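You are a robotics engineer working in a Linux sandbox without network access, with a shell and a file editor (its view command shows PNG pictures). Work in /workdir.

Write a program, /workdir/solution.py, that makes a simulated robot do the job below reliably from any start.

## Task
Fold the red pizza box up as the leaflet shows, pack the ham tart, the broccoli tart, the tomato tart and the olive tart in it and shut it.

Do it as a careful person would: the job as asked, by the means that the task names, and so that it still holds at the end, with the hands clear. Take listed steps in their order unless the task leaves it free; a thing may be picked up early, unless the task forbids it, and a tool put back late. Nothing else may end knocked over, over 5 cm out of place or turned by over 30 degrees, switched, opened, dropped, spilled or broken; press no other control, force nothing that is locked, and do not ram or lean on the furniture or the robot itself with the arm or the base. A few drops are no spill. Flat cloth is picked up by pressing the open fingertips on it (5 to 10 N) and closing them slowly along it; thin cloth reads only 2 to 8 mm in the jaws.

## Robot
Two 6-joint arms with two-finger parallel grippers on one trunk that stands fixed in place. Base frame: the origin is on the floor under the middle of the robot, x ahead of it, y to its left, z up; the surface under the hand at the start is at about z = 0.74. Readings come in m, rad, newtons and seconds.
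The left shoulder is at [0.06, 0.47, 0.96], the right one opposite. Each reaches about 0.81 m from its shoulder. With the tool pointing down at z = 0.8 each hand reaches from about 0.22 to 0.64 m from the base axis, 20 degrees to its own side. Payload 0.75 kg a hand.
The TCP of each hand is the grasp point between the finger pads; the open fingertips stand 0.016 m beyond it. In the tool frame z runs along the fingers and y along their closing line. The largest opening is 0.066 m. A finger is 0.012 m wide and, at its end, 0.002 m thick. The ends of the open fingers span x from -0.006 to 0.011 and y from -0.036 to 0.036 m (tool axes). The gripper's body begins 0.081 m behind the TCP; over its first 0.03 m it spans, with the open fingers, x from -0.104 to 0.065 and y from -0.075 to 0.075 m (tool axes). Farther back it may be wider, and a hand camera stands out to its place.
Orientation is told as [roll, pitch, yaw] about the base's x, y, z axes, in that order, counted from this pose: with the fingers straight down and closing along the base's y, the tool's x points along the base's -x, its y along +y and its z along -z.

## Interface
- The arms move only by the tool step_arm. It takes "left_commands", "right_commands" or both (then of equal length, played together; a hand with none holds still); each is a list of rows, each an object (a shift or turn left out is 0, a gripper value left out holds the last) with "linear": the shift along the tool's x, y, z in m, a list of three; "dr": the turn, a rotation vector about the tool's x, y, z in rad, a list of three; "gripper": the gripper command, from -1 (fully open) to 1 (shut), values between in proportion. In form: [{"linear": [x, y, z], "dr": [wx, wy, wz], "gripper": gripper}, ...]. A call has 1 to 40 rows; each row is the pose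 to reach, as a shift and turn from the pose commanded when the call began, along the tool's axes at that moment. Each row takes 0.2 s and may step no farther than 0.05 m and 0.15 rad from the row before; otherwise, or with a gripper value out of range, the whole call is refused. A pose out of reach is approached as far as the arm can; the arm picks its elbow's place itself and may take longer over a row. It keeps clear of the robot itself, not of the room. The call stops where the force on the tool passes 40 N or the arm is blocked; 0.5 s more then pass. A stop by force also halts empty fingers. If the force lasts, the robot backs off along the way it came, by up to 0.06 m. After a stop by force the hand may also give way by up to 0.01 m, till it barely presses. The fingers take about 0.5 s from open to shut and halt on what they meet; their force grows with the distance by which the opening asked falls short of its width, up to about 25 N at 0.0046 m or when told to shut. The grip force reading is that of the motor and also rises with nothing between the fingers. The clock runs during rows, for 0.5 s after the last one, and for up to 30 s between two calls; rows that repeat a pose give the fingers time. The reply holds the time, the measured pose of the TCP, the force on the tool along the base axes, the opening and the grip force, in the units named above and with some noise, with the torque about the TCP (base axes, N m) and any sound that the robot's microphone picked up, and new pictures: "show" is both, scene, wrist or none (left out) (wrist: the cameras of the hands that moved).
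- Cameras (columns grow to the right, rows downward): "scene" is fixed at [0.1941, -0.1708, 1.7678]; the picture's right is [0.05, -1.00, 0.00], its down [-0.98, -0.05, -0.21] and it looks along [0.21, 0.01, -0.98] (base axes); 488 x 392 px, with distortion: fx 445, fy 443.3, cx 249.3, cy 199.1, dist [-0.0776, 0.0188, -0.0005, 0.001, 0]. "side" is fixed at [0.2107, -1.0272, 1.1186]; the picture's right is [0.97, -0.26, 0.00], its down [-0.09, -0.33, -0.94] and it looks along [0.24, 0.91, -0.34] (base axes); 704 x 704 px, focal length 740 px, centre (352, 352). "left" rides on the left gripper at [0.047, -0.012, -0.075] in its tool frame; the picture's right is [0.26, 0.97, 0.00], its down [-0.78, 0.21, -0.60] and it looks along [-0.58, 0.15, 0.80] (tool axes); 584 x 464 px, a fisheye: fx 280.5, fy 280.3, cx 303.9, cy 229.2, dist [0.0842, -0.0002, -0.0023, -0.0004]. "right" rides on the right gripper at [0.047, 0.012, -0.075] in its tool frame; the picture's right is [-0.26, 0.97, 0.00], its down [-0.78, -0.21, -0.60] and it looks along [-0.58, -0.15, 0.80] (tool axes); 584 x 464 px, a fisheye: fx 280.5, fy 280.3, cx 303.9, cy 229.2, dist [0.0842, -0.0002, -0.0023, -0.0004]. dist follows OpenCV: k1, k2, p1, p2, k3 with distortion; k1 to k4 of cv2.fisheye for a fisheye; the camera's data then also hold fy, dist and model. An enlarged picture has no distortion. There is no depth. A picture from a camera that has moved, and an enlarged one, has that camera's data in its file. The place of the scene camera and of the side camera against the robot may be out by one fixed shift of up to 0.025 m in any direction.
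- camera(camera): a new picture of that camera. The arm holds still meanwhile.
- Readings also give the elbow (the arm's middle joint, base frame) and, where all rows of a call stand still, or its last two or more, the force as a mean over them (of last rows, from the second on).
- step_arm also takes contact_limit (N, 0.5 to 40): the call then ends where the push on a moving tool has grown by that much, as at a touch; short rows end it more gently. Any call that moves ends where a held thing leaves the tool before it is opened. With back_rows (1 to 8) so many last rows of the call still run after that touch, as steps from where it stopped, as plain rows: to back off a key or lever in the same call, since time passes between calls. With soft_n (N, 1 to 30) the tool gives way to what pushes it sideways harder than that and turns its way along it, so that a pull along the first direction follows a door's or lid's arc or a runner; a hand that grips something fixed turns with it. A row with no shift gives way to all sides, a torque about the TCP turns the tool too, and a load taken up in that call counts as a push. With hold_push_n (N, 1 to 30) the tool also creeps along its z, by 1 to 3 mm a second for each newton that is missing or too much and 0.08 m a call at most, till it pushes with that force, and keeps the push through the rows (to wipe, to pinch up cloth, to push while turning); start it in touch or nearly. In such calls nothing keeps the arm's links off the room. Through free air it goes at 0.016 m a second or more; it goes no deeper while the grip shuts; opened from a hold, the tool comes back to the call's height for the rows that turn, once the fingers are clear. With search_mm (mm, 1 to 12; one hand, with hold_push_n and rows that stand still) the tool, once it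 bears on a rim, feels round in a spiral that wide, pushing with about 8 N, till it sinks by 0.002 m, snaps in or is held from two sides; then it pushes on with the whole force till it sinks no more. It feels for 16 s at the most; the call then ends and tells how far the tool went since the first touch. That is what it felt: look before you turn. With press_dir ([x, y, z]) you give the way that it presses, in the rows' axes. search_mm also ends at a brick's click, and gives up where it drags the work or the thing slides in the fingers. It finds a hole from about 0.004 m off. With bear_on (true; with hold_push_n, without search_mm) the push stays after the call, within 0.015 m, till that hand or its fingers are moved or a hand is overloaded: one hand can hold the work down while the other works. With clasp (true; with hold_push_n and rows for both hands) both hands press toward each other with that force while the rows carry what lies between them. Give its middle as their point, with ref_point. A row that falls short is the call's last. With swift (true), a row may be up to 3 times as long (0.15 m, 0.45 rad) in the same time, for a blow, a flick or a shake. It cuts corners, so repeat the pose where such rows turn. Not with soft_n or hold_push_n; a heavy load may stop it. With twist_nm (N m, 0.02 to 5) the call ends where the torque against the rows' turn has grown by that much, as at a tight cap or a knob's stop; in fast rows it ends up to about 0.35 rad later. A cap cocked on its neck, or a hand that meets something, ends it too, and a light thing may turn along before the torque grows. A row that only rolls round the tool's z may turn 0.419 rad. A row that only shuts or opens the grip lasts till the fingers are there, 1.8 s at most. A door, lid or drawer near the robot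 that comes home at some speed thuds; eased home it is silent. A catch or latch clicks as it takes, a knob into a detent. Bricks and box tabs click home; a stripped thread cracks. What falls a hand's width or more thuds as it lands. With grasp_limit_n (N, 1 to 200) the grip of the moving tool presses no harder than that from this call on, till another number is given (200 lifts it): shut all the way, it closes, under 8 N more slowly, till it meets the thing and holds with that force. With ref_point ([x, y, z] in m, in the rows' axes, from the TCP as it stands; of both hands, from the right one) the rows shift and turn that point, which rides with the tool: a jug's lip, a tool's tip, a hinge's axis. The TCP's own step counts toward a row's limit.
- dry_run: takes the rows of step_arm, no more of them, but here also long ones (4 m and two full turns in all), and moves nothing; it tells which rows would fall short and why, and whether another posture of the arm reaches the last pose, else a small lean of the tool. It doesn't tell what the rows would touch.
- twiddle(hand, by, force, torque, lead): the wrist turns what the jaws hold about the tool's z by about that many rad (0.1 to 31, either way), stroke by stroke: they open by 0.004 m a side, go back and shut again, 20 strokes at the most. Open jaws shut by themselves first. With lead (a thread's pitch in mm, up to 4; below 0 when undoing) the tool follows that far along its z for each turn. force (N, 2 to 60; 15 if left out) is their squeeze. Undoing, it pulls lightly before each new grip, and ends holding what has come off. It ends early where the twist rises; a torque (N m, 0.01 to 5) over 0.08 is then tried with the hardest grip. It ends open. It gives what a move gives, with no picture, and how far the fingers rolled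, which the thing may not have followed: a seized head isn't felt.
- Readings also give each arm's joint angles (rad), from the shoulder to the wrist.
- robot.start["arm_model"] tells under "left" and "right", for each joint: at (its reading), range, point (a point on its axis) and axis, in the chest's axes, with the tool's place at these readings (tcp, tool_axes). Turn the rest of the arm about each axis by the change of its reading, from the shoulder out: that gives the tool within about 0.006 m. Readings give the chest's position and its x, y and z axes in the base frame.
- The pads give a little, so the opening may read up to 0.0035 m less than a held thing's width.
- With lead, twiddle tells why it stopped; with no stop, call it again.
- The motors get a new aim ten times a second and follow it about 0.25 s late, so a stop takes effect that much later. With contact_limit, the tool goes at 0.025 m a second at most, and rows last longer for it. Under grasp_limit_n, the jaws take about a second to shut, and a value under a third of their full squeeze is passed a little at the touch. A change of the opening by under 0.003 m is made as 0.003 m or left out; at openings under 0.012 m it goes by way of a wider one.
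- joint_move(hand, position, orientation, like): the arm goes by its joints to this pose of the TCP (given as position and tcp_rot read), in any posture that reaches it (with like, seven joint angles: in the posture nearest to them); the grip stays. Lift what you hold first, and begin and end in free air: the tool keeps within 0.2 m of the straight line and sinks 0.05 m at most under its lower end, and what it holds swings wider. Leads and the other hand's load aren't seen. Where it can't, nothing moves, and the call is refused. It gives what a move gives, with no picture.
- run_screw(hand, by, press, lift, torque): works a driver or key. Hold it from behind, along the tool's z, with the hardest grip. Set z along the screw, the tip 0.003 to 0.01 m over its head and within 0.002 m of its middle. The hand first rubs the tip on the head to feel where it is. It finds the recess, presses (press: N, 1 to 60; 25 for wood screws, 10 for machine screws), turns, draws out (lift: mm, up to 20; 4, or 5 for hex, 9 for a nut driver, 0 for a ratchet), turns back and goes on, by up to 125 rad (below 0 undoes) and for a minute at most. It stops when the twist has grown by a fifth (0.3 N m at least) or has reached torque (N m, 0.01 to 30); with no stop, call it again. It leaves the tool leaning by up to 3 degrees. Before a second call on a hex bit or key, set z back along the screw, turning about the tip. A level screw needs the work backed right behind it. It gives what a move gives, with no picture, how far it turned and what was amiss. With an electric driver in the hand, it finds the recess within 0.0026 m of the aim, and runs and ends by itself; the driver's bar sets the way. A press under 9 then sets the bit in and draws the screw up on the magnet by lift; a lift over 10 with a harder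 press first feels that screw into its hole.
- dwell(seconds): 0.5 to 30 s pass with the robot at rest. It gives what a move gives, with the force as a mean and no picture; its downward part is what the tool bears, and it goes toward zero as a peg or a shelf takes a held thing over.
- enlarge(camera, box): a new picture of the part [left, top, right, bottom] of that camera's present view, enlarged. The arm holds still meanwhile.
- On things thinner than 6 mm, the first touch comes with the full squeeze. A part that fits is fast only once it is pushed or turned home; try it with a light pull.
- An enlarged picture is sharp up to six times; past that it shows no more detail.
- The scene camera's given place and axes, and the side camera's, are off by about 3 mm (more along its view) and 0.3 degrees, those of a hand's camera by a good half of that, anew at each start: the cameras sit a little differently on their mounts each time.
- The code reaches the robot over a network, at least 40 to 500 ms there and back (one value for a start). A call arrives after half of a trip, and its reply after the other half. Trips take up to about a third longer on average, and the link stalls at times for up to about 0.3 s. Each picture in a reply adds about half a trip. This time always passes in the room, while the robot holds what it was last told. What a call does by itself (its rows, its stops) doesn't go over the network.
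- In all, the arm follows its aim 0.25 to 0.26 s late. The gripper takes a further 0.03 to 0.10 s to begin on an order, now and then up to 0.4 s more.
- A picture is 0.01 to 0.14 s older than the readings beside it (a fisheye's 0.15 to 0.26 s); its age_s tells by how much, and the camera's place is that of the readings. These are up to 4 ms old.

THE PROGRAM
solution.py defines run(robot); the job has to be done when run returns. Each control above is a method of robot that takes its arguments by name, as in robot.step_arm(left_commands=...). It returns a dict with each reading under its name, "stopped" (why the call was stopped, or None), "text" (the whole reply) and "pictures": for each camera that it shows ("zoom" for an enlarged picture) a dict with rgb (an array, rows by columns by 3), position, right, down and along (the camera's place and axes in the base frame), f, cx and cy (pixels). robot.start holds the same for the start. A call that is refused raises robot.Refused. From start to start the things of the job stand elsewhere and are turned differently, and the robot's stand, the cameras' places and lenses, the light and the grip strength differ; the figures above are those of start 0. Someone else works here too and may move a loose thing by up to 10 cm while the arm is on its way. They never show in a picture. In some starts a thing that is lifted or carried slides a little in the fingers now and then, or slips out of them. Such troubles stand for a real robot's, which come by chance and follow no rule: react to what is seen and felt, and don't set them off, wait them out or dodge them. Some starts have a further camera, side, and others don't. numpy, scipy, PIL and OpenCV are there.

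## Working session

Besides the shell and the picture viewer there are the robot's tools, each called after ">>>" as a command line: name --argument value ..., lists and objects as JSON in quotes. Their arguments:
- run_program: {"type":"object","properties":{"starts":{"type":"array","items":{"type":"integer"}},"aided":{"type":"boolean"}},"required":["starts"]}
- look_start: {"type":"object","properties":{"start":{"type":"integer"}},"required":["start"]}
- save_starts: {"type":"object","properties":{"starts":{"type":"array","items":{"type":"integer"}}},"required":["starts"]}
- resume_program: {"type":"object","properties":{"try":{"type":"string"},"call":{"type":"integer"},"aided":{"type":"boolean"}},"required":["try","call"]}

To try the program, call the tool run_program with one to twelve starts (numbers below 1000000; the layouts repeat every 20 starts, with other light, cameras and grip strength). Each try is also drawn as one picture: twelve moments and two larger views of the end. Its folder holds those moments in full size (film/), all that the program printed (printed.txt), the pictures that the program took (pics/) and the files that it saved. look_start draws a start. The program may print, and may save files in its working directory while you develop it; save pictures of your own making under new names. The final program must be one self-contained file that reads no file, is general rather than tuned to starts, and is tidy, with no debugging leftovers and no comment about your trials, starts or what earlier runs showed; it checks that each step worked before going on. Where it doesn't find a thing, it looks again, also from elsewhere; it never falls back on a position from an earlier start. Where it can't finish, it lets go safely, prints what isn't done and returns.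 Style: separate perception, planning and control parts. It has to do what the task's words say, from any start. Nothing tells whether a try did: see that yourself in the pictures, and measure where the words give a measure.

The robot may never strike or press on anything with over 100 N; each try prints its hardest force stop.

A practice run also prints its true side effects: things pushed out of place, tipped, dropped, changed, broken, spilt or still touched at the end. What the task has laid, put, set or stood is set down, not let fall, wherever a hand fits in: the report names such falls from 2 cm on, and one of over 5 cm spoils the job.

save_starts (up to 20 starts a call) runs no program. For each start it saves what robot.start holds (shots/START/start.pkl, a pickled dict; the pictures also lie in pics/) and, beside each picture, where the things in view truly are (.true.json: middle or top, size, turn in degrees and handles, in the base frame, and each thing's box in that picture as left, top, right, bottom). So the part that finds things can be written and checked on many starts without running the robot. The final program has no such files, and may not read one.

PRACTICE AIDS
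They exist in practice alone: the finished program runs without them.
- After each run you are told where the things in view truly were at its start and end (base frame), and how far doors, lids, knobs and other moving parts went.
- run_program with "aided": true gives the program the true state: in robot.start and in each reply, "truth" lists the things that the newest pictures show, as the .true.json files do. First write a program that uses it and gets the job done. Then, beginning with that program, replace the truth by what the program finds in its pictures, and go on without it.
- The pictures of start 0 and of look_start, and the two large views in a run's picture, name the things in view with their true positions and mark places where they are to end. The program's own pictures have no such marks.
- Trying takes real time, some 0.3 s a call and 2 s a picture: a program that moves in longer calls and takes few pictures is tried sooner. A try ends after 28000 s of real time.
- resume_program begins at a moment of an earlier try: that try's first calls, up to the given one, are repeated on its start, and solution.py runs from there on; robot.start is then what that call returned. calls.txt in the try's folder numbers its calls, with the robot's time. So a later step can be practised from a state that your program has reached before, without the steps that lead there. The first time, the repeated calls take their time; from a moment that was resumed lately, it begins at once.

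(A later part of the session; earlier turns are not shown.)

```bash
cd /workdir && cat dev/e_plan.py dev/f_ctl.py
```

```text
# ---------------------------------------------------------------------------
# Planning
# ---------------------------------------------------------------------------

TIP, TIP_X, TIP_HALF, TIP_THICK = 16 * MM, 2 * MM, 5.5 * MM, 1.6 * MM
FINGER_LEAN = rad(7)
PRESS, PUSH = 20.0, 14.0
HOVER = TABLE + 85 * MM


def hand_axes(yaw, lean_x=0.0, lean_y=0.0):
    """Fingers down, turned by yaw; then the fingertips swung toward the base's x and y."""
    return rot_y(-lean_x) @ rot_x(lean_y) @ rot_z(yaw) @ TOOL_DOWN


def finger_points(width):
    """Points along the edges and faces of both fingers, in the tool's axes."""
    tip = np.array([(-5.5, 0, 0), (0, 0, 0), (5.5, 0, 0), (5.5, 2, 0), (0, 2, 0), (-5.5, 2, 0)]) * MM
    root = np.array([(-20, 8.6, -70), (0, 8.6, -70), (20, 8.6, -70), (30, 30, -70), (0, 36, -70), (-30, 30, -70)]) * MM
    t = np.linspace(0, 1, 20)[:, None, None]
    finger = (tip + (root - tip) * t).reshape(-1, 3) + vec(TIP_X, width / 2, TIP)
    return np.concatenate([finger, finger * (1, -1, 1)])


def clearance(box, names, way):
    """How near the fingers pass to these panels as they come straight down to a pose."""
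    points = way.p + finger_points(way.width) @ way.R.T
    points = (points + np.arange(0, 60, 3)[:, None, None] * MM * Z).reshape(-1, 3)
    nearest = np.inf
    for name, p, R in zip(NAMES, *box.frames()):
        if name in names:
            flat = (points - p) @ R
            beside, off = np.maximum(-PANELS[name].depth(flat), 0), np.maximum(np.abs(flat[:, 2]) - CARD / 2, 0)
            nearest = min(nearest, np.hypot(beside, off).min())
    return nearest


def calibration_ways(side, box):
    """Hand poses that show the flat blank from varied postures."""
    middle = box.at(0, -80 * MM)[1]
    front = box.at(0, 200 * MM)[1]
    if side == "right":
        table = [(0.40, middle + 0.16, 0.17, 0, 0, 0), (0.46, middle + 0.10, 0.12, -80, 8, 25),
                 (0.46, middle - 0.02, 0.13, -100, -25, 0), (0.44, middle - 0.13, 0.12, -60, 0, -28),
                 (0.34, middle - 0.10, 0.19, 10, -15, 0), (0.33, middle - 0.02, 0.12, 70, -25, -10),
                 (0.35, middle + 0.09, 0.12, 90, 0, 28), (0.42, middle + 0.12, 0.13, 30, -20, -15)]
    else:
        near = max(front + 0.08, 0.0)
        table = [(0.33, near + 0.04, 0.24, -30, 0, -25), (0.40, near + 0.02, 0.16, -90, 10, -30),
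                 (0.30, near - 0.02, 0.14, -130, 0, -20), (0.28, near - 0.05, 0.15, -60, 20, -35),
                 (0.38, near + 0.02, 0.20, 0, -15, -35), (0.30, near + 0.03, 0.26, -100, 0, -10)]
    return [Way(vec(x, y, TABLE + z), hand_axes(*rad(angles))) for x, y, z, *angles in table]


@dataclass
class Stance:
    """One fingertip stands on the card and holds it down while the other finger works.

    The hand is posed about that anchor: the working finger lies toward out,
    roll leans the hand away from it, and pitch leans it across that line.
    """

    anchor: np.ndarray
    out: np.ndarray
    sign: int = 1
    pitch: float = 0.0

    def axes(self, roll=0.0, yaw=0.0):
        out = rot_z(yaw) @ self.out
        along, closing = out * np.sin(roll) - Z * np.cos(roll), out * np.cos(roll) + Z * np.sin(roll)
        return tool_axes(along, closing * self.sign) @ rot_y(self.pitch * self.sign)

    def foot(self, R, width):
        """From the TCP to the anchor finger's place on the card."""
        corners = [R @ vec(TIP_X + x, -self.sign * (width / 2 + y), TIP)
                   for x in (-TIP_HALF, TIP_HALF) for y in (0, TIP_THICK)]
        return vec(*(R @ vec(TIP_X, -self.sign * (width / 2 + TIP_THICK), TIP))[:2], min(c[2] for c in corners))

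    def way(self, width, roll=0.0, yaw=0.0, height=0.0, squeeze=0.0, press=0.0, pull=0.0):
        R = self.axes(roll, yaw)
        foot = self.foot(R, width)
        force = -Z * press - rot_z(yaw) @ self.out * pull
        return Way(self.anchor + Z * height - foot, R, max(width - squeeze, 0.0), force, np.cross(foot, force))

    def as_felt(self, arm):
        """The same stance about the place where the anchor finger now is."""
        p, R = arm.pose()
        return replace(self, anchor=p + self.foot(R, arm.width))


@dataclass
class Flap:
    """A panel to bend up off the table, in the plane across its crease."""

    name: str
    creases: tuple
    spots: tuple
    deepest: float
    top_roll: float = rad(35)
    lead: float = rad(60)
    away: float = 0.0

    def angle(self, box):
        return sum(box.angles[name] for name in self.creases)

    def bent(self, box, angle):
        """The box with the flap at this angle; of two creases, the one that has given way gives more."""
        weaker = max(self.creases[::-1], key=box.angles.get)
        return box.bent(**{weaker: box.angles[weaker] + angle - self.angle(box)})

    def stance(self, box, inset, spot, sign, pitch):
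        panel = PANELS[self.creases[0]]
        flat = panel.hinge - panel.out * (inset + TIP_THICK) + np.abs(np.cross(Z, panel.out)) * spot
        return Stance(box.at(flat[0], flat[1], CARD), box.R @ panel.out, sign, pitch)

    def section(self, box):
        """Points on the flap's two faces: (outward, up) from the floor at its crease."""
        first = PANELS[self.creases[0]]
        names = [name for name in carried_by(self.creases[0]) if PANELS[name].out @ first.out > 0.5]
        flat = [(PANELS[name].hinge + first.out * s + Z * z, NAMES.index(name)) for name in names
                for s in np.linspace(0, PANELS[name].length, 50) for z in (-CARD / 2, CARD / 2)]
        points = box.place(*map(np.array, zip(*flat))) - box.at(*first.hinge[:2], CARD)
        return points @ np.stack([box.R @ first.out, Z], axis=1)

    def opening(self, box, inset, roll):
        """The opening at which the working finger touches the flap."""
        points = self.section(box) + (inset, 0)
        across, up = points @ vec(np.cos(roll), np.sin(roll)), points @ vec(-np.sin(roll), np.cos(roll))
        return (across - np.maximum(up, 0) * np.tan(FINGER_LEAN))[up > -1.5 * MM].max()

    def widest_inset(self, box, gap):
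        """How far inside the crease the anchor can stand with the flap between the open fingers."""
        return max(OPEN - gap - self.opening(box, 0.0, 0.0), 4.5 * MM)

    def highest_peak(self, inset):
        """Past a moderate angle the fingertip pushes near the crease, and needs a deep inset for leverage."""
        return rad(125) if inset < 0.65 * self.deepest else np.inf


FLAPS = {flap.name: flap for flap in (
    Flap("left side", ("left side",), (0, -0.03, 0.03, -0.06, 0.06), 45 * MM),
    Flap("right side", ("right side",), (0, -0.03, 0.03, -0.06, 0.06), 45 * MM),
    Flap("inner wall", ("wall top", "inner wall"), (0, -0.018, 0.018), 46 * MM),
    Flap("front wall", ("front wall",), (0,), 20 * MM, rad(45), rad(45), rad(12)),
    Flap("left wing", ("left wing",), (0, -0.033, 0.033), 42 * MM),
    Flap("right wing", ("right wing",), (0, -0.033, 0.033), 42 * MM),
    Flap("flap", ("flap",), (0, -0.025, 0.025, -0.05, 0.05), 42 * MM))}


def strain(arm, ways):
    """How ill a path suits the arm: 0 with room in all joints, over 100 if out of reach."""
    margin = arm.margin(ways)
    if margin < 0:
        return 100 - margin
    return 30 * max(0.0, 0.15 - margin) + 0.05 * abs(arm.joints(ways[0])[5] - arm.q[5])


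def best_stance(arm, flap, box):
    """The most upright stance from which the arm can roll that far with room in its joints."""
    def cost(choice):
        stances = [flap.stance(box, inset, *choice) for inset in (5 * MM, flap.deepest)]
        ways = [s.way(50 * MM, r) for s in stances for r in np.linspace(0, flap.top_roll, 4)]
        return strain(arm, ways + [stances[0].way(OPEN, height=0.08)]) + 3 * abs(choice[2]) + 4 * abs(choice[0])

    choices = [(spot, sign, rad(pitch)) for spot in flap.spots for sign in (1, -1)
               for pitch in (0, 8, -8, 15, -15, 22, -22)]
    best = min(choices, key=cost)
    return best, cost(best)


def overfold_path(flap, box, stance, inset, peak):
    """Poses that squeeze and roll a raised flap from one angle to another; and those that let it back."""
    bend, back, start = [], [], flap.angle(box)
    for angle in np.linspace(start, peak, 2 + int((peak - start) / rad(5))):
        roll = np.clip(angle - flap.lead, 0, flap.top_roll)
        width = min(flap.opening(flap.bent(box, angle), inset, roll), OPEN)
        load = np.clip((angle - start) / rad(40), 0, 1)
        over = np.clip((angle - rad(105)) / rad(35), 0, 1)
        way = stance.way(width, roll, squeeze=3 * MM * load, press=PRESS - 6 * over, pull=5 * load)
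        push = -Z * PUSH * over
        tip = way.R @ vec(TIP_X, stance.sign * width / 2, TIP)
        bend.append(replace(way, force=way.force + push, torque=way.torque + np.cross(tip, push)))
        back.append(stance.way(min(width + 3 * MM, OPEN), roll, press=8))
    return bend, back[::-1][1::2]


EAR_ROLL, EAR_RADIUS = rad(5), 44 * MM


def ear_sweep(box, name, sign, peak, room=10 * MM):
    """Plan a pinch that sweeps an ear of an upright side round toward the anchor finger.

    The anchor stands on the floor where the ear is to get to: at the peak angle,
    or as far round as the opening allows. The working fingertip circles the crease.
    Returns the stance, the angle to be reached and the hand's (opening, yaw) on the way.
    """
    panel, angle = PANELS[name], box.angles[name]
    turning = np.cross(panel.out, -X * np.sign(panel.hinge[0]))[2]
    crease = box.at(PANELS[panel.parent].hinge[0], panel.hinge[1], CARD)

    def ray(a):
        return box.R @ rot_z(turning * a) @ panel.out

    for reached in np.arange(min(peak, angle + rad(100)), angle, -rad(4)):
        bearing = reached + rad(2)
        anchor, out = crease + ray(bearing) * EAR_RADIUS, ray(bearing - np.pi / 2)
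        pitch = np.interp(reached, rad((100, 140)), rad((10, -12)))
        stance, steps = Stance(anchor - out * TIP_THICK, out, sign, turning * pitch), []
        for gap in rad(np.arange(4, 150, 3)):
            longest = EAR_RADIUS * np.cos(gap) + np.sqrt(OPEN ** 2 - (EAR_RADIUS * np.sin(gap)) ** 2)
            span = crease + ray(bearing - gap) * min(EAR_RADIUS, longest) - anchor
            width, yaw = np.linalg.norm(span), np.arctan2(np.cross(out, span)[2], out @ span)
            steps.insert(0, (width, yaw))
            if bearing - gap < angle and clearance(box, (name,), stance.way(width, EAR_ROLL, yaw)) > room:
                return stance, reached, steps
    raise Failure(f"there is no room for the fingers at the {name}")


def straighten_path(box, sign, bend):
    """Close on the leaning front wall, so that the inner finger's face opens the inner wall to this bend."""
    out, hook = box.R @ Y, FLAPS["inner wall"]

    def way(t, spare):
        bent = hook.bent(box, hook.angle(box) + (bend - hook.angle(box)) * t)
        bent = bent.bent(**{"front wall": box.angles["front wall"] + rad(20) * t})
        foot = bent.point("front wall", 0, PANELS["front wall"].hinge[1] + 22 * MM, CARD / 2)
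        edge = bent.point("inner wall", 0, PANELS["inner wall"].corners[:, 1].max(), CARD / 2) - foot
        fold = bent.point("wall top", *PANELS["inner wall"].hinge[:2], -CARD / 2) - foot
        R = Stance(foot, out, sign).axes(np.arctan2(-edge @ out, edge[2]) - FINGER_LEAN)
        width = fold @ R[:, 1] * sign + fold @ R[:, 2] * np.tan(FINGER_LEAN) + MM
        return Way(foot - R @ vec(TIP_X, -sign * width / 2, TIP), R, min(width + spare, OPEN), -Z * 2 * t)

    around = way(0, OPEN)
    return ([around.shifted(-around.R[:, 2] * 85 * MM), around, way(0, 0.0)],
            [way(t, -4 * MM) for t in np.linspace(0.1, 1, 10)],
            [way(t, 6 * MM) for t in (0.8, 0.6)] + [way(0.5, OPEN), way(0.5, OPEN).shifted(-way(0.5, OPEN).R[:, 2] * 85 * MM)])


def lock_path(box, sign, lap=18 * MM, drag=0 * MM):
    """One finger tips the inner wall over, which draws the front wall upright; then both close on the two.

    It starts with the finger's back on the wall's edge, and goes a little farther in
    than the walls need, so that friction helps.
    """
    crease, out, hook = box.at(0, PANELS["front wall"].hinge[1]), box.R @ Y, FLAPS["inner wall"]
    end = PANELS["inner wall"].corners[:, 1].max()

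    def way(tip, roll=0.0, width=OPEN, press=0.0, squeeze=0.0):
        R = Stance(crease, out, sign).axes(rad(roll))
        return Way(tip - R @ vec(TIP_X, -sign * width / 2, TIP), R, max(width - squeeze, 0.0), -Z * press)

    def spot(front, top, inner):
        bent = box.bent(**{"front wall": rad(front), "wall top": rad(top), "inner wall": rad(inner)})
        return bent.point("inner wall", 0, end - lap, -CARD / 2) - out * drag

    edge = box.point("inner wall", 0, end, -CARD / 2) + lap * (out * np.cos(rad(30)) - Z * np.sin(rad(30)))
    over = [way(edge + Z * 14 * MM, 35), way(edge + Z * 2 * MM, 35), way(spot(66, 10, 72), 32, press=3),
            way(spot(80, 14, 80), 22, press=5), way(spot(90, 16, 88), 10, press=6), way(spot(90, 16, 104), 0, press=8)]
    wall = crease + out * (CARD / 2 - drag)
    tips = [spot(90, 18, 116), spot(90, 22, 130), wall - out * 14 * MM + Z * 20 * MM]
    down = [way(tip, 0, (wall - tip) @ out, 8, 3 * MM) for tip in tips]
    return over + down + [way(wall - out * 10 * MM + Z * 13 * MM, 0, 10 * MM, 8, OPEN)]


def wall_grip(box, name, sign, width, height=0.0):
    """The fingers astride the middle of an upright wall."""
    panel = PANELS[name]
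    middle = box.point(name, *(panel.hinge + panel.out * 25 * MM))
    return Way(middle + Z * (TIP + height), tool_axes(-Z, box.R @ panel.out * sign), width)


def extent(box):
    """The least and the greatest x and y of the box."""
    corners = np.concatenate(box.outlines())[:, :2]
    return corners.min(0), corners.max(0)


def slide_path(box, x, y, heading, limit):
    """Places of the box on its way to a new one, held back where it would pass the limit in x or y."""
    places = []
    for t in np.linspace(0, 1, 13)[1:]:
        moved = replace(box, p=box.p + (vec(x, y, box.p[2]) - box.p) * t, heading=box.heading + wrap(heading - box.heading) * t)
        places.append(replace(moved, p=moved.p - vec(*np.maximum(extent(moved)[1] - limit, 0), 0)))
    return places


# ---------------------------------------------------------------------------
# Control
# ---------------------------------------------------------------------------


class Arm:
    """Turns true tool poses into commands, allowing for soft, sticky, offset joints."""

    STIFFNESS = vec(165, 245, 420, 50, 115, 15)
    FRICTION = vec(0.7, 4.5, 5.0, 2.5, 2.5, 2.5) * 0.001
    LOAD_FRICTION = vec(0, 28, 0, 0, 0, 0) * 0.001
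    WEIGHT = 15.0
    SAG = vec(0, 49, 25, 70, 25, 0) * 0.001

    def __init__(self, side, reply):
        self.side = side
        self.kin = Kinematics(side)
        self.offset, self.shift, self.seat = np.zeros(6), np.zeros(3), np.zeros(6)
        self.bias, self.lean = np.zeros(6), np.zeros(6)
        self.read(reply)
        view = View(reply["pictures"][side])
        self.mount = (self.read_R.T @ (view.p - self.read_p), self.read_R.T @ view.R)
        self.goal = Way(*self.pose(), self.width)
        self.restart()
        self.adrift = True

    def read(self, reply):
        side = self.side
        self.read_p = np.array(reply[side + "_position"])
        self.read_R = Rotation.from_euler("xyz", reply[side + "_tcp_rot"]).as_matrix() @ TOOL_DOWN
        self.width = reply[side + "_width"]
        self.grip_force = reply[side + "_grip_force"]
        self.force = np.array(reply[side + "_contact_force"])
        q = self.kin.inverse(self.read_p, self.read_R)
        self.q = np.delete(reply[side + "_joint angles"], 2) if q is None else q

    def restart(self):
        """Take the measured pose as the commanded one, as the robot does after a stop."""
        self.command = (self.read_p, self.read_R)
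        self.goal = Way(*self.pose(), self.goal.width)
        self.lean[:] = 0

    def pose(self, q=None):
        """Where the tool truly is at these (or the present) joint readings."""
        p, R = self.kin.forward((self.q if q is None else q) + self.offset)
        return p + self.shift, R

    def camera(self, q=None):
        p, R = self.pose(q)
        return p + R @ (self.mount[0] + self.seat[:3]), R @ rot(self.seat[3:]) @ self.mount[1]

    def view(self, picture):
        view = View(picture)
        view.mask_hand(self.read_p, self.read_R, self.width)
        view.p, view.R = self.camera()
        view.pivot = self.pose()[0]
        return view

    def joints(self, way):
        q = self.kin.inverse(way.p - self.shift, way.R)
        return None if q is None else q - self.offset

    def margin(self, ways):
        return min(self.kin.margin(self.joints(way)) for way in ways)

    def aim(self, way):
        """The pose to command so that the tool comes to rest at the way point."""
        q, before = self.joints(way), self.joints(self.goal)
        if q is None:
            raise Failure(f"the {self.side} hand can't reach that far")
        if before is not None:
            self.lean = np.clip(self.lean + (q - before) / 0.002, -1, 1)
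            self.bias *= np.exp(-np.abs(q - before).max() / 0.3)
        self.goal = way
        p, R, axes, points = self.kin.chain(q)
        lever = np.cross(axes, p - 0.1 * R[:, 2] - points)[:, 2]
        borne = max(0.0, 1 + way.force[2] / self.WEIGHT)
        friction = self.lean * (self.FRICTION + self.LOAD_FRICTION * np.abs(lever) * borne)
        load = (np.cross(axes, p - points) @ way.force + axes @ way.torque) / self.STIFFNESS
        return self.kin.forward(q + self.bias + friction + self.SAG * lever + load)

    def learn_error(self):
        """Fold what is left of the position error into the next commands."""
        error = self.joints(self.goal) - self.q
        off = np.abs(error) > 0.0008
        self.bias = np.clip(self.bias + error * off, -0.03, 0.03)
        self.lean = np.where(off, np.sign(error), self.lean)

    def error(self):
        return np.linalg.norm(self.pose()[0] - self.goal.p)


class Rig:
    """The robot: plays paths on its arms and takes pictures."""

    ROW_SHIFT, ROW_TURN, ROWS = 0.048, 0.145, 40

    def __init__(self, robot):
        self.robot = robot
        self.reply = robot.start
        self.arms = {side: Arm(side, robot.start) for side in ("left", "right")}
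        self.left, self.right = self.arms["left"], self.arms["right"]

    def note(self, reply):
        if "left_position" in reply:
            self.reply = reply
            for arm in self.arms.values():
                arm.read(reply)
        return reply

    def anchor(self, arm):
        """Make the commanded pose known exactly; only in free air."""
        p, R = arm.aim(Way(*arm.pose(), arm.goal.width))
        angles = Rotation.from_matrix(R @ TOOL_DOWN).as_euler("xyz")
        self.note(self.robot.joint_move(hand=arm.side, position=p.tolist(), orientation=angles.tolist()))
        arm.command, arm.adrift = (p, R), False

    def play(self, paths, speed=0.03, turn=0.1, hold=1, **options):
        """Move arms through their way points (speed in m, turn in rad a row); True unless stopped."""
        rows = {arm: self._rows(arm, ways, speed, turn) for arm, ways in paths.items()}
        count = max(len(r) for r in rows.values()) + hold
        for r in rows.values():
            r += [r[-1]] * (count - len(r))
        for first in range(0, count, self.ROWS):
            calls = {}
            for arm, r in rows.items():
                part, (p0, R0) = r[first:first + self.ROWS], arm.command
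                calls[arm.side + "_commands"] = [
                    {"linear": (R0.T @ (w.p - p0)).tolist(), "dr": rotvec(R0.T @ w.R).tolist(),
                     "gripper": float(np.clip(1 - 2 * w.width / OPEN, -1, 1))} for w in part]
                arm.command = (part[-1].p, part[-1].R)
            reply = self.note(self.robot.step_arm(**calls, **options))
            for arm in rows:
                arm.adrift |= f"{arm.side} hand out of reach" in reply["text"]
                if reply["stopped"]:
                    arm.restart()
            if reply["stopped"]:
                return False
        return True

    def _rows(self, arm, ways, speed, turn):
        def steps(a, b, shift, angle):
            need = max(np.linalg.norm(b.p - a.p) / shift, np.linalg.norm(rotvec(a.R.T @ b.R)) / angle)
            count = max(1, int(np.ceil(need - 1e-6)))
            return [a.toward(b, (i + 1) / count) for i in range(count)]

        rows, last = [], Way(*arm.command, arm.goal.width)
        for way in ways:
            for step in steps(arm.goal, way, speed, turn):
                row = Way(*arm.aim(step), step.width)
                rows += steps(last, row, self.ROW_SHIFT, self.ROW_TURN)
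                last = row
        return rows

    def move(self, arm, ways, **options):
        return self.play({arm: ways}, **options)

    def travel(self, arm, way, height, **options):
        """Go to a pose by way of a safe height, turning the wrist as its joints allow."""
        if arm.adrift:
            self.anchor(arm)
        start = replace(arm.goal, force=np.zeros(3), torque=np.zeros(3))
        ends = [w.shifted(Z * max(0.0, height - w.p[2])) for w in (start, way)]
        q0, q1 = (arm.joints(w) for w in ends)
        if q0 is None or q1 is None:
            raise Failure(f"the {arm.side} hand can't reach that far")
        count = 1 + int(np.abs(q1 - q0).max() / 0.3)
        ways = ends[:1]
        for t in np.arange(1, count + 1) / count:
            ways.append(replace(ends[0].toward(ends[1], t), R=arm.pose(q0 + (q1 - q0) * t)[1]))
        return self.move(arm, ways + [way], speed=0.035, turn=0.13, **options)

    def picture(self, arm):
        """What the resting hand's camera sees."""
        return arm.view(self.note(self.robot.camera(camera=arm.side))["pictures"][arm.side])

    def settle(self, arm, tolerance=0.8 * MM, tries=3):
        """Trim a free hand onto its goal."""
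        for _ in range(tries):
            if arm.error() < tolerance:
                break
            arm.learn_error()
            self.move(arm, [arm.goal], hold=2)
```

```bash
cd /workdir && cat dev/g_job.py dev/x_dev.py dev/e16.py dev/e17.py dev/e18.py dev/e13.py mk
```

```text
# ---------------------------------------------------------------------------
# The job
# ---------------------------------------------------------------------------

ELASTIC, KEPT = rad(15.5), 0.63


class Job:
    def __init__(self, rig):
        self.rig = rig
        self.left, self.right = rig.left, rig.right
        self.box = None

    # -- looking ------------------------------------------------------------

    def find_blank(self):
        view = View(self.rig.reply["pictures"]["scene"])
        guess = search_box(view, Box(vec(0.4, -0.1, TABLE), 0.0), rad(np.arange(-180, 180, 4)), 0.5)
        self.box = fit_box(view, guess, (6, 4, 3, 2)).box

    def calibrate_arm(self, arm):
        rig, shots = self.rig, []
        for way in calibration_ways(arm.side, self.box):
            if arm.margin([way]) < 0.05:
                continue
            rig.travel(arm, way, TABLE + 0.12)
            view = rig.picture(arm)
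            guess = search_box(view, self.box, self.box.heading + rad(np.arange(-10, 11, 2)), 0.08)
            seen = fit_box(view, guess, (20, 12, 8, 5, 3, 2), slack=8)
            if len(seen.edges) > 60 and seen.share > 0.5:
                shots.append(Shot(arm.q, view, seen.edges))
        self.box, error = calibrate(arm, shots, self.box, arm is self.left)
        arm.goal = Way(*arm.pose())
        self.limit = extent(self.box)[1]
        self.log("cal", arm.side, [len(s.edges) for s in shots], error, deg(arm.offset), arm.shift * 1000, arm.seat[:3] * 1000)

    def look(self, creases=(), low=0.0, high=0.0):
        """Update the box from the right hand's camera; these creases may be anywhere in a range."""
        view = self.rig.picture(self.right)
        box = self.box
        if creases:
            still = [name for name in NAMES if name not in carried_by(creases[0])]
            seen = fit_box(view, box, (20, 12, 6, 3), names=still)
            if seen.share < 0.5:
                guess = search_box(view, box, box.heading + rad(np.arange(-45, 46, 3)), 0.1)
                seen = fit_box(view, guess, (20, 12, 6, 3), names=still)
            box = seen.box
            box = scan_creases(view, box, creases, low, high)
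        seen = fit_box(view, box, (5, 3, 2) if creases else (20, 12, 6, 3, 2), loose=creases)
        self.box = seen.box
        self.saw(view, seen, creases)

    # -- folding ------------------------------------------------------------

    def stand(self, stance, width, roll=0.0, yaw=0.0, slant=0.0):
        """Set the anchor finger down and press; returns the stance as it turned out."""
        rig, arm = self.rig, self.right
        high, low = (stance.way(width, roll, yaw, height=h).shifted(stance.out * h * slant) for h in (75 * MM, 8 * MM))
        rig.travel(arm, high, high.p[2], hold=0)
        rig.move(arm, [low], speed=0.014)
        rig.settle(arm)
        rig.move(arm, [stance.way(width, roll, yaw), stance.way(width, roll, yaw, press=10)], speed=0.003)
        felt = stance.as_felt(arm)
        sunk = Z * (felt.anchor - stance.anchor)[2]
        arm.goal = arm.goal.shifted(sunk)
        return replace(stance, anchor=stance.anchor + sunk)

    def step_off(self, stance, width, roll=0.0, yaw=0.0):
        return [stance.way(width, roll, yaw, height=6 * MM), stance.way(width, roll / 2, yaw, height=40 * MM),
                stance.way(OPEN, 0, yaw, height=85 * MM)]

    def lift_flap(self, flap, choice, top_roll=rad(35), grip=10.0, pull=5.0, turn=0.05, press=24.0):
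        """Pinch a low flap by its edge and roll the hand, so that friction takes the edge along."""
        rig, arm = self.rig, self.right
        inset = min(flap.widest_inset(self.box, 2.5 * MM), 16 * MM)
        first = rad(-2.3)
        width = min(flap.opening(self.box, inset, first), OPEN)
        wide = min(width + 4 * MM, OPEN)
        stance = self.stand(flap.stance(self.box, inset, *choice), wide, first)
        rig.move(arm, [stance.way(wide, first, press=press), stance.way(width, first, squeeze=9 * MM, press=press)],
                 hold=2, grasp_limit_n=grip)
        held = arm.width
        ways, roll = [], first
        while roll < top_roll:
            roll = min(top_roll, roll + min(turn, 0.006 * (1 + len(ways))))
            span = held - inset * (1 - np.cos(roll)) - (inset * np.sin(roll)) ** 2 / (2 * (width - inset))
            ways.append(stance.way(span, roll, squeeze=9 * MM, press=press, pull=pull))
        rig.move(arm, ways, turn=0.14, hold=0)
        self.log("lift w", width * 1000, held * 1000, arm.width * 1000, self.true(flap.creases))
        stance, held = stance.as_felt(arm), arm.width
        rig.move(arm, [stance.way(held, top_roll, squeeze=-3 * MM, press=8), stance.way(held + 3 * MM, top_roll)]
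                 + self.step_off(stance, wide, top_roll), speed=0.012, grasp_limit_n=200)

    def survey(self, flap, choice, low=None):
        """Look down on a flap, whose angle is known or else is no less than low."""
        way = flap.stance(self.box, 20 * MM, *choice[:2], 0.0).way(OPEN, height=170 * MM)
        self.rig.travel(self.right, way, HOVER + TIP)
        count = len(flap.creases)
        if low is None:
            self.look()
        else:
            self.look(flap.creases, low / count, rad(110) / count)

    def overfold_flap(self, flap, choice, peak):
        """Squeeze a raised flap upright and roll it on over to the peak angle."""
        rig, arm = self.rig, self.right
        inset = min(flap.widest_inset(self.box, 3 * MM), flap.deepest)
        final, peak = peak <= flap.highest_peak(inset), min(peak, flap.highest_peak(inset))
        stance = self.stand(flap.stance(self.box, inset, *choice), OPEN, slant=np.tan(FINGER_LEAN))
        bend, back = overfold_path(flap, self.box, stance, inset, peak)
        for part in np.array_split(bend, self.parts):
            rig.move(arm, list(part), speed=0.004, turn=0.05, hold=0, grasp_limit_n=200)
            moved = stance.as_felt(arm).anchor - stance.anchor
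            self.log("over", inset * 1000, deg(peak), "w", arm.goal.width * 1000, arm.width * 1000, arm.grip_force, "a", stance.out @ moved * 1000, moved[2] * 1000, "F", arm.force[2], self.true(flap.creases + self.also), self.where())
        if final:
            rig.note(rig.robot.dwell(seconds=20))
            self.log("dwelt", self.true(flap.creases))
        back = [way for way in back if way.R[:, 2] @ stance.out > np.sin(flap.away)]
        off = [stance.way(OPEN, flap.away, height=h).shifted(-stance.out * h * np.tan(flap.away)) for h in (6 * MM, 90 * MM)]
        rig.move(arm, back + off, speed=0.012)
        return peak

    def fold_flap(self, name, rest, peak):
        """Bend a flap until it stays at the given angle by itself."""
        flap, rig, arm = FLAPS[name], self.rig, self.right
        count = len(flap.creases)
        choice, _ = best_stance(arm, flap, self.box)
        self.log("==", name, choice[0], choice[1], deg(choice[2]))
        self.survey(flap, choice)
        for _ in range(10):
            angle = flap.angle(self.box)
            if angle > rest - rad(3):
                return
            if angle < rad(30):
                self.lift_flap(flap, choice)
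                self.survey(flap, choice, angle - rad(4))
            else:
                tried = self.overfold_flap(flap, choice, peak)
                self.survey(flap, choice, angle - rad(4))
                if tried == peak:
                    peak += min(rest - flap.angle(self.box), rad(8))
        raise Failure(f"the {name} won't stay folded")

    def slide_box(self, name, x, y, heading):
        """Take an upright wall by its faces and slide the box to a new place."""
        rig, arm = self.rig, self.right
        places = [self.box] + slide_path(self.box, x, y, heading, self.limit)
        sign = min((1, -1), key=lambda s: strain(arm, [wall_grip(b, name, s, 0.0) for b in places]))
        above = wall_grip(self.box, name, sign, 30 * MM, 55 * MM)
        rig.travel(arm, above, HOVER + TIP, hold=0)
        rig.move(arm, [wall_grip(self.box, name, sign, 30 * MM)], speed=0.014)
        rig.settle(arm)
        rig.move(arm, [wall_grip(self.box, name, sign, 0.0)], hold=3, grasp_limit_n=20)
        self.log("held", arm.width * 1000, arm.grip_force)
        rig.move(arm, [wall_grip(b, name, sign, 0.0, 1.5 * MM) for b in places], speed=0.01, turn=0.04)
        self.box = places[-1]
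        rig.move(arm, [replace(arm.goal, width=30 * MM)], hold=2, grasp_limit_n=200)
        rig.move(arm, [wall_grip(self.box, name, sign, 30 * MM, 55 * MM)], hold=0)

    def fold_ear(self, name, rest):
        """Turn an ear of an upright side in until it stays at the given angle."""
        rig, arm = self.rig, self.right
        peak = rad(142)

        def cost(sign):
            stance, _, steps = ear_sweep(self.box, name, sign, peak)
            return strain(arm, [stance.way(width, EAR_ROLL, yaw) for width, yaw in steps])

        self.log("==", name)
        self.survey_ear(name, min((1, -1), key=cost))
        for _ in range(4):
            angle = self.box.angles[name]
            if angle > rest - rad(10):
                return
            sign = min((1, -1), key=cost)
            stance, reached, steps = ear_sweep(self.box, name, sign, peak)
            stance = self.stand(stance, steps[0][0], EAR_ROLL, steps[0][1])
            path = [stance.way(width, EAR_ROLL, yaw, squeeze=2 * MM, press=24) for width, yaw in steps]
            marks = [self.true([name, PANELS[name].parent])]
            rig.move(arm, path[::2] + path[-1:], speed=0.006, turn=0.12, hold=0)
            marks.append(self.true([name, PANELS[name].parent]))
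            if reached > rad(130):
                rig.note(rig.robot.dwell(seconds=15))
                marks.append(self.true([name, PANELS[name].parent]))
            self.log("ear", deg(reached), arm.width * 1000, (stance.as_felt(arm).anchor - stance.anchor) * 1000, arm.force[2], *marks)
            back = steps[::-1][:1 + int((reached - KEPT * (reached - ELASTIC)) / rad(3)) + 4]
            rig.move(arm, [stance.way(width, EAR_ROLL, yaw, press=12) for width, yaw in back[2::3]]
                     + [stance.way(back[-1][0], EAR_ROLL, back[-1][1], height=h) for h in (6 * MM, 75 * MM)], speed=0.012)
            self.survey_ear(name, sign, angle - rad(4))

    def survey_ear(self, name, sign, low=None):
        panel = PANELS[name]
        spot = self.box.at(0.6 * PANELS[panel.parent].hinge[0], panel.hinge[1] * 0.6, CARD)
        self.rig.travel(self.right, Stance(spot, self.box.R @ panel.out, sign).way(OPEN, height=170 * MM), HOVER + TIP)
        if low is None:
            self.look()
        else:
            self.look((name,), low, rad(120))


import pickle,base64,zlib
np.set_printoptions(precision=1, suppress=True, linewidth=160)
class Counted:
    def __init__(s,robot,n=0): s.r=robot; s.n=n; s.start=robot.start; s.Refused=robot.Refused; s.truth={}; s.t=0
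    def __getattr__(s,k):
        def f(**a):
            r=getattr(s.r,k)(**a); s.n+=1; s.t=r.get('time',s.t)
            for t in r.get('truth') or []: s.truth[t['name'].replace('red pizza box ','').replace('lid wing','wing').replace('lid flap','flap')]=dict(t,n=s.n)
            ex=[l for l in r['text'].split('\n') if l and not l.startswith(('time:','left_','right_','chest','right joints','left joints','stops so far'))]
            if r.get('stopped') or any('sound' in l or 'short' in l or 'click' in l for l in ex): print('   !!',s.n,str(ex)[:200])
            return r
        return f
def fmt(x): return f'{x:.1f}' if isinstance(x,(float,np.floating)) else str(x)
class Dev(Job):
    parts=1; also=(); dwell=0; cheat=1
    def where(s):
        t=s.rig.robot.truth.get('red pizza box'); return np.array(t['centre'][:2])*1000 if t else ''
    def resync(s,call,**angles):
        s.rig.robot.n=call
        for a in (s.left,s.right): a.read(s.rig.reply); a.restart(); a.adrift=True
        s.box=s.box.bent(**{k.replace('_',' '):rad(v) for k,v in angles.items()})
    def log(s,*a): print(*map(fmt,a))
    def true(s,names):
        R=s.rig.robot; return 'T'+'+'.join(f"{R.truth[n]['now']:.0f}" if n in R.truth and R.truth[n]['n']==R.n else '?' for n in names)
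    def all(s):
        R=s.rig.robot; print('   all',' '.join(f"{''.join(w[0] for w in n.split())}:{R.truth[n]['now']:.0f}" for n in NAMES[1:] if n in R.truth and R.truth[n]['n']==R.n and abs(R.truth[n]['now'])>1))
    def saw(s,view,seen,creases):
        R=s.rig.robot; t=R.truth.get('red pizza box'); b=seen.box
        print(f"  saw#{R.n} n{len(seen.edges)} {seen.share:.2f}",b.p[:2]*1000,f"z{(b.p[2]-TABLE)*1000:.1f} h{deg(b.heading):.1f}",'+'.join(f'{deg(b.angles[n]):.0f}' for n in creases),s.true(creases) if creases else '')
        bad={n:rad(t['now']) for n,t in R.truth.items() if n in b.angles and t['n']==R.n and abs(t['now']-deg(b.angles[n]))>(4 if n in creases else 5)}
        if bad:
            print('   CHEAT' if s.cheat else '   WRONG',' '.join(f"{''.join(w[0] for w in n.split())}:{deg(b.angles[n]):.0f}>{deg(a):.0f}" for n,a in bad.items()))
            if s.cheat: s.box=b.bent(**bad)
        pickle.dump((view.p,view.R,view.pivot,np.packbits(view.clear),b.p,b.heading,b.angles,{n:t['now'] for n,t in R.truth.items() if 'now' in t and t['n']==R.n},({k:x for k,x in view.lens.items() if k!='rgb'},cv2.imencode('.png',view.rgb)[1])),open(f'look{R.n:03d}.pkl','wb'))
    def zoom(s,P,half,c='side'):
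        v=s.cams[c]; x,y=v.project(np.array(P)); H,W=v.lens['hw']; a=half*v.lens['f']/np.linalg.norm(P-v.p); b=a*H/W
        return s.rig.robot.enlarge(camera=c,box=[int(max(0,x-a)),int(max(0,y-b)),int(min(W,x+a)),int(min(H,y+b))])
    def save(s,name):
        R=s.rig.robot; s.rig.robot=None; rp=s.rig.reply; s.rig.reply=None
        pickle.dump((R.n,s.__dict__),open(f'ck_{name}.pkl','wb')); s.rig.robot=R; s.rig.reply=rp; print(f'## {name} call {R.n} t {R.t:.0f}')
def begin(robot):
    import sys,types
    m=sys.modules['sol']=types.ModuleType('sol')
    for k,c in list(globals().items()):
        if isinstance(c,type) and c.__module__==__name__: c.__module__='sol'; setattr(m,k,c)
    if 'STATE' in globals():
        n,d=pickle.loads(zlib.decompress(base64.b64decode(STATE)))
        j=Dev.__new__(Dev); j.__dict__=d; j.rig.robot=Counted(robot,n); j.rig.reply=robot.start; return j
    j=Dev(Rig(Counted(robot))); j.cams={}
    for c in ('side','scene'):
        if c in robot.start['pictures']:
            v=View(robot.start['pictures'][c]); v.lens={k:x for k,x in v.lens.items() if k!='rgb'}; v.lens['hw']=v.rgb.shape[:2]; v.rgb=v.log=v.red=v.clear=None; j.cams[c]=v
    return j
def press_way(arm,point,tilt=rad(48),lap=12*MM,force=0.):
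    h=unit((point-arm.kin.shoulder)*(1,1,0)); z=h*np.sin(tilt)-Z*np.cos(tilt)
    R=tool_axes(z,np.cross(Z,h))
    foot=R@vec(TIP_X+TIP_HALF+lap*.35,0,TIP-lap)
    f=-Z*force
    return Way(point-foot,R,0.,f,np.cross(foot,f))
def run(robot):
    j=begin(robot); rig,arm,L=j.rig,j.right,j.left
    N=['front wall','wall top','inner wall']
    rig.travel(arm,Way(vec(.36,-.40,.95),arm.goal.R),.95)
    j.calibrate_arm(L)
    rig.travel(L,Way(vec(.3,.12,.98),TOOL_DOWN,0.),.95)
    path=[w.shifted(j.box.R@X*.062) for w in lock_path(j.box,1)]
    rig.travel(arm,path[0],TABLE+.14); rig.settle(arm); rig.move(arm,[path[1]],speed=.01)
    for w in path[2:]:
        rig.move(arm,[w],speed=.004,hold=1)
        j.log((arm.pose()[0]-w.p)*1000,arm.width*1000,arm.grip_force,arm.force,j.true(N+['left side','left front ear']),j.where())
    for k in (3,):
        rig.move(arm,[replace(w.shifted(-Z*k*MM),force=-Z*12)],speed=.002,hold=2)
        j.log((arm.pose()[0]-w.p)*1000,arm.width*1000,arm.grip_force,arm.force,j.true(N+['left side','left front ear']),j.where())
    j.box=j.box.bent(**{'front wall':rad(90),'wall top':rad(60),'inner wall':rad(120),'left side':rad(88),'right side':rad(88)})
    rig.note(rig.robot.dwell(seconds=3)); j.box=replace(j.box,p=vec(*(j.where()/1000+(.004,.0035)),TABLE)); j.log(j.true(N),j.where())
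    apex=j.box.at(-.045,.085,.0595)
    rig.travel(L,press_way(L,apex+Z*.03),TABLE+.12); rig.settle(L); rig.move(L,[press_way(L,apex+Z*.006)],speed=.005); rig.settle(L)
    j.log('hover',(L.pose()[0]-L.goal.p)*1000,L.force,L.q); j.zoom(apex,.11); rig.picture(L); j.save('hov')
    for F in (0,10,20,30,38,-1,44,50,56,62,70):
        if F<0:
            rig.move(arm,[arm.goal],hold=5,grasp_limit_n=12); j.log('soft',arm.width*1000,arm.grip_force,arm.force,j.true(N)); j.zoom(apex,.06); continue
        ok=rig.move(L,[press_way(L,apex,force=F)],speed=.003,hold=3)
        j.log(F,(L.pose()[0]-L.goal.p)*1000,L.force,arm.width*1000,j.true(N),j.where())
        if not ok or 'click' in rig.reply['text']: break
    j.zoom(apex,.11)
    rig.move(L,[press_way(L,apex),press_way(L,apex+Z*.04)],speed=.01); j.log(j.true(N))
    rig.move(arm,[replace(w,width=.03),replace(w,width=.066),replace(w,width=.066).shifted(Z*.08)]); rig.picture(arm); j.log(j.true(N+['left side','left front ear']),j.where())
def run(robot):
    j=begin(robot); rig,arm,L=j.rig,j.right,j.left
    j.resync(449,front_wall=90,wall_top=90,inner_wall=90,left_side=90,right_side=90,left_front_ear=90,right_front_ear=90)
    rig.travel(L,Way(vec(.3,.15,.99),TOOL_DOWN),.95)
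    for name in ('left wing','right wing'):
        j.fold_flap(name,rad(88),rad(152)); j.all(); j.save(name[0]+'w')
    j.fold_flap('flap',rad(33),rad(152)); j.all(); j.save('f30')
    j.fold_flap('flap',rad(92),rad(160)); j.all(); j.save('f90')
def run(robot):
    j=begin(robot); rig,arm,L=j.rig,j.right,j.left
    j.find_blank(); j.calibrate_arm(arm)
    flap=FLAPS['inner wall']; choice,c=best_stance(arm,flap,j.box); j.log(choice,c)
    j.survey(flap,choice)
    for _ in range(3):
        a=flap.angle(j.box); j.lift_flap(flap,choice); j.survey(flap,choice,a-rad(4))
def run(robot):
    j=begin(robot); j.right.adrift=j.left.adrift=True; j.cheat=1; j.limit=extent(j.box)[1]
    j.fold_flap('left side',rad(90)); j.save('ls')
    j.limit=np.maximum(j.limit-(0,.02),(.55,-9))
    j.slide_box('left side',.40,j.limit[1]-.206,0.)
    j.fold_flap('right side',rad(90)); j.all()
    j.slide_box('right side',.40,j.limit[1]-.206,0.); j.save('rs')
    for n in ('left front','right front','left back','right back'):
        j.fold_ear(n+' ear',rad(86)); j.all()
    j.save('ears')
#!/bin/bash
# ./mk exp.py [runs/NNN/ck_name.pkl]
cd /workdir; cat dev/[a-w]_*.py dev/x_dev.py dev/$1 > solution.py
if [ -n "$2" ]; then python3 -c "
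import base64,zlib,sys
print('STATE='+repr(base64.b64encode(zlib.compress(open('$2','rb').read())).decode()))" >> solution.py; fi
python3 -m py_compile solution.py
```

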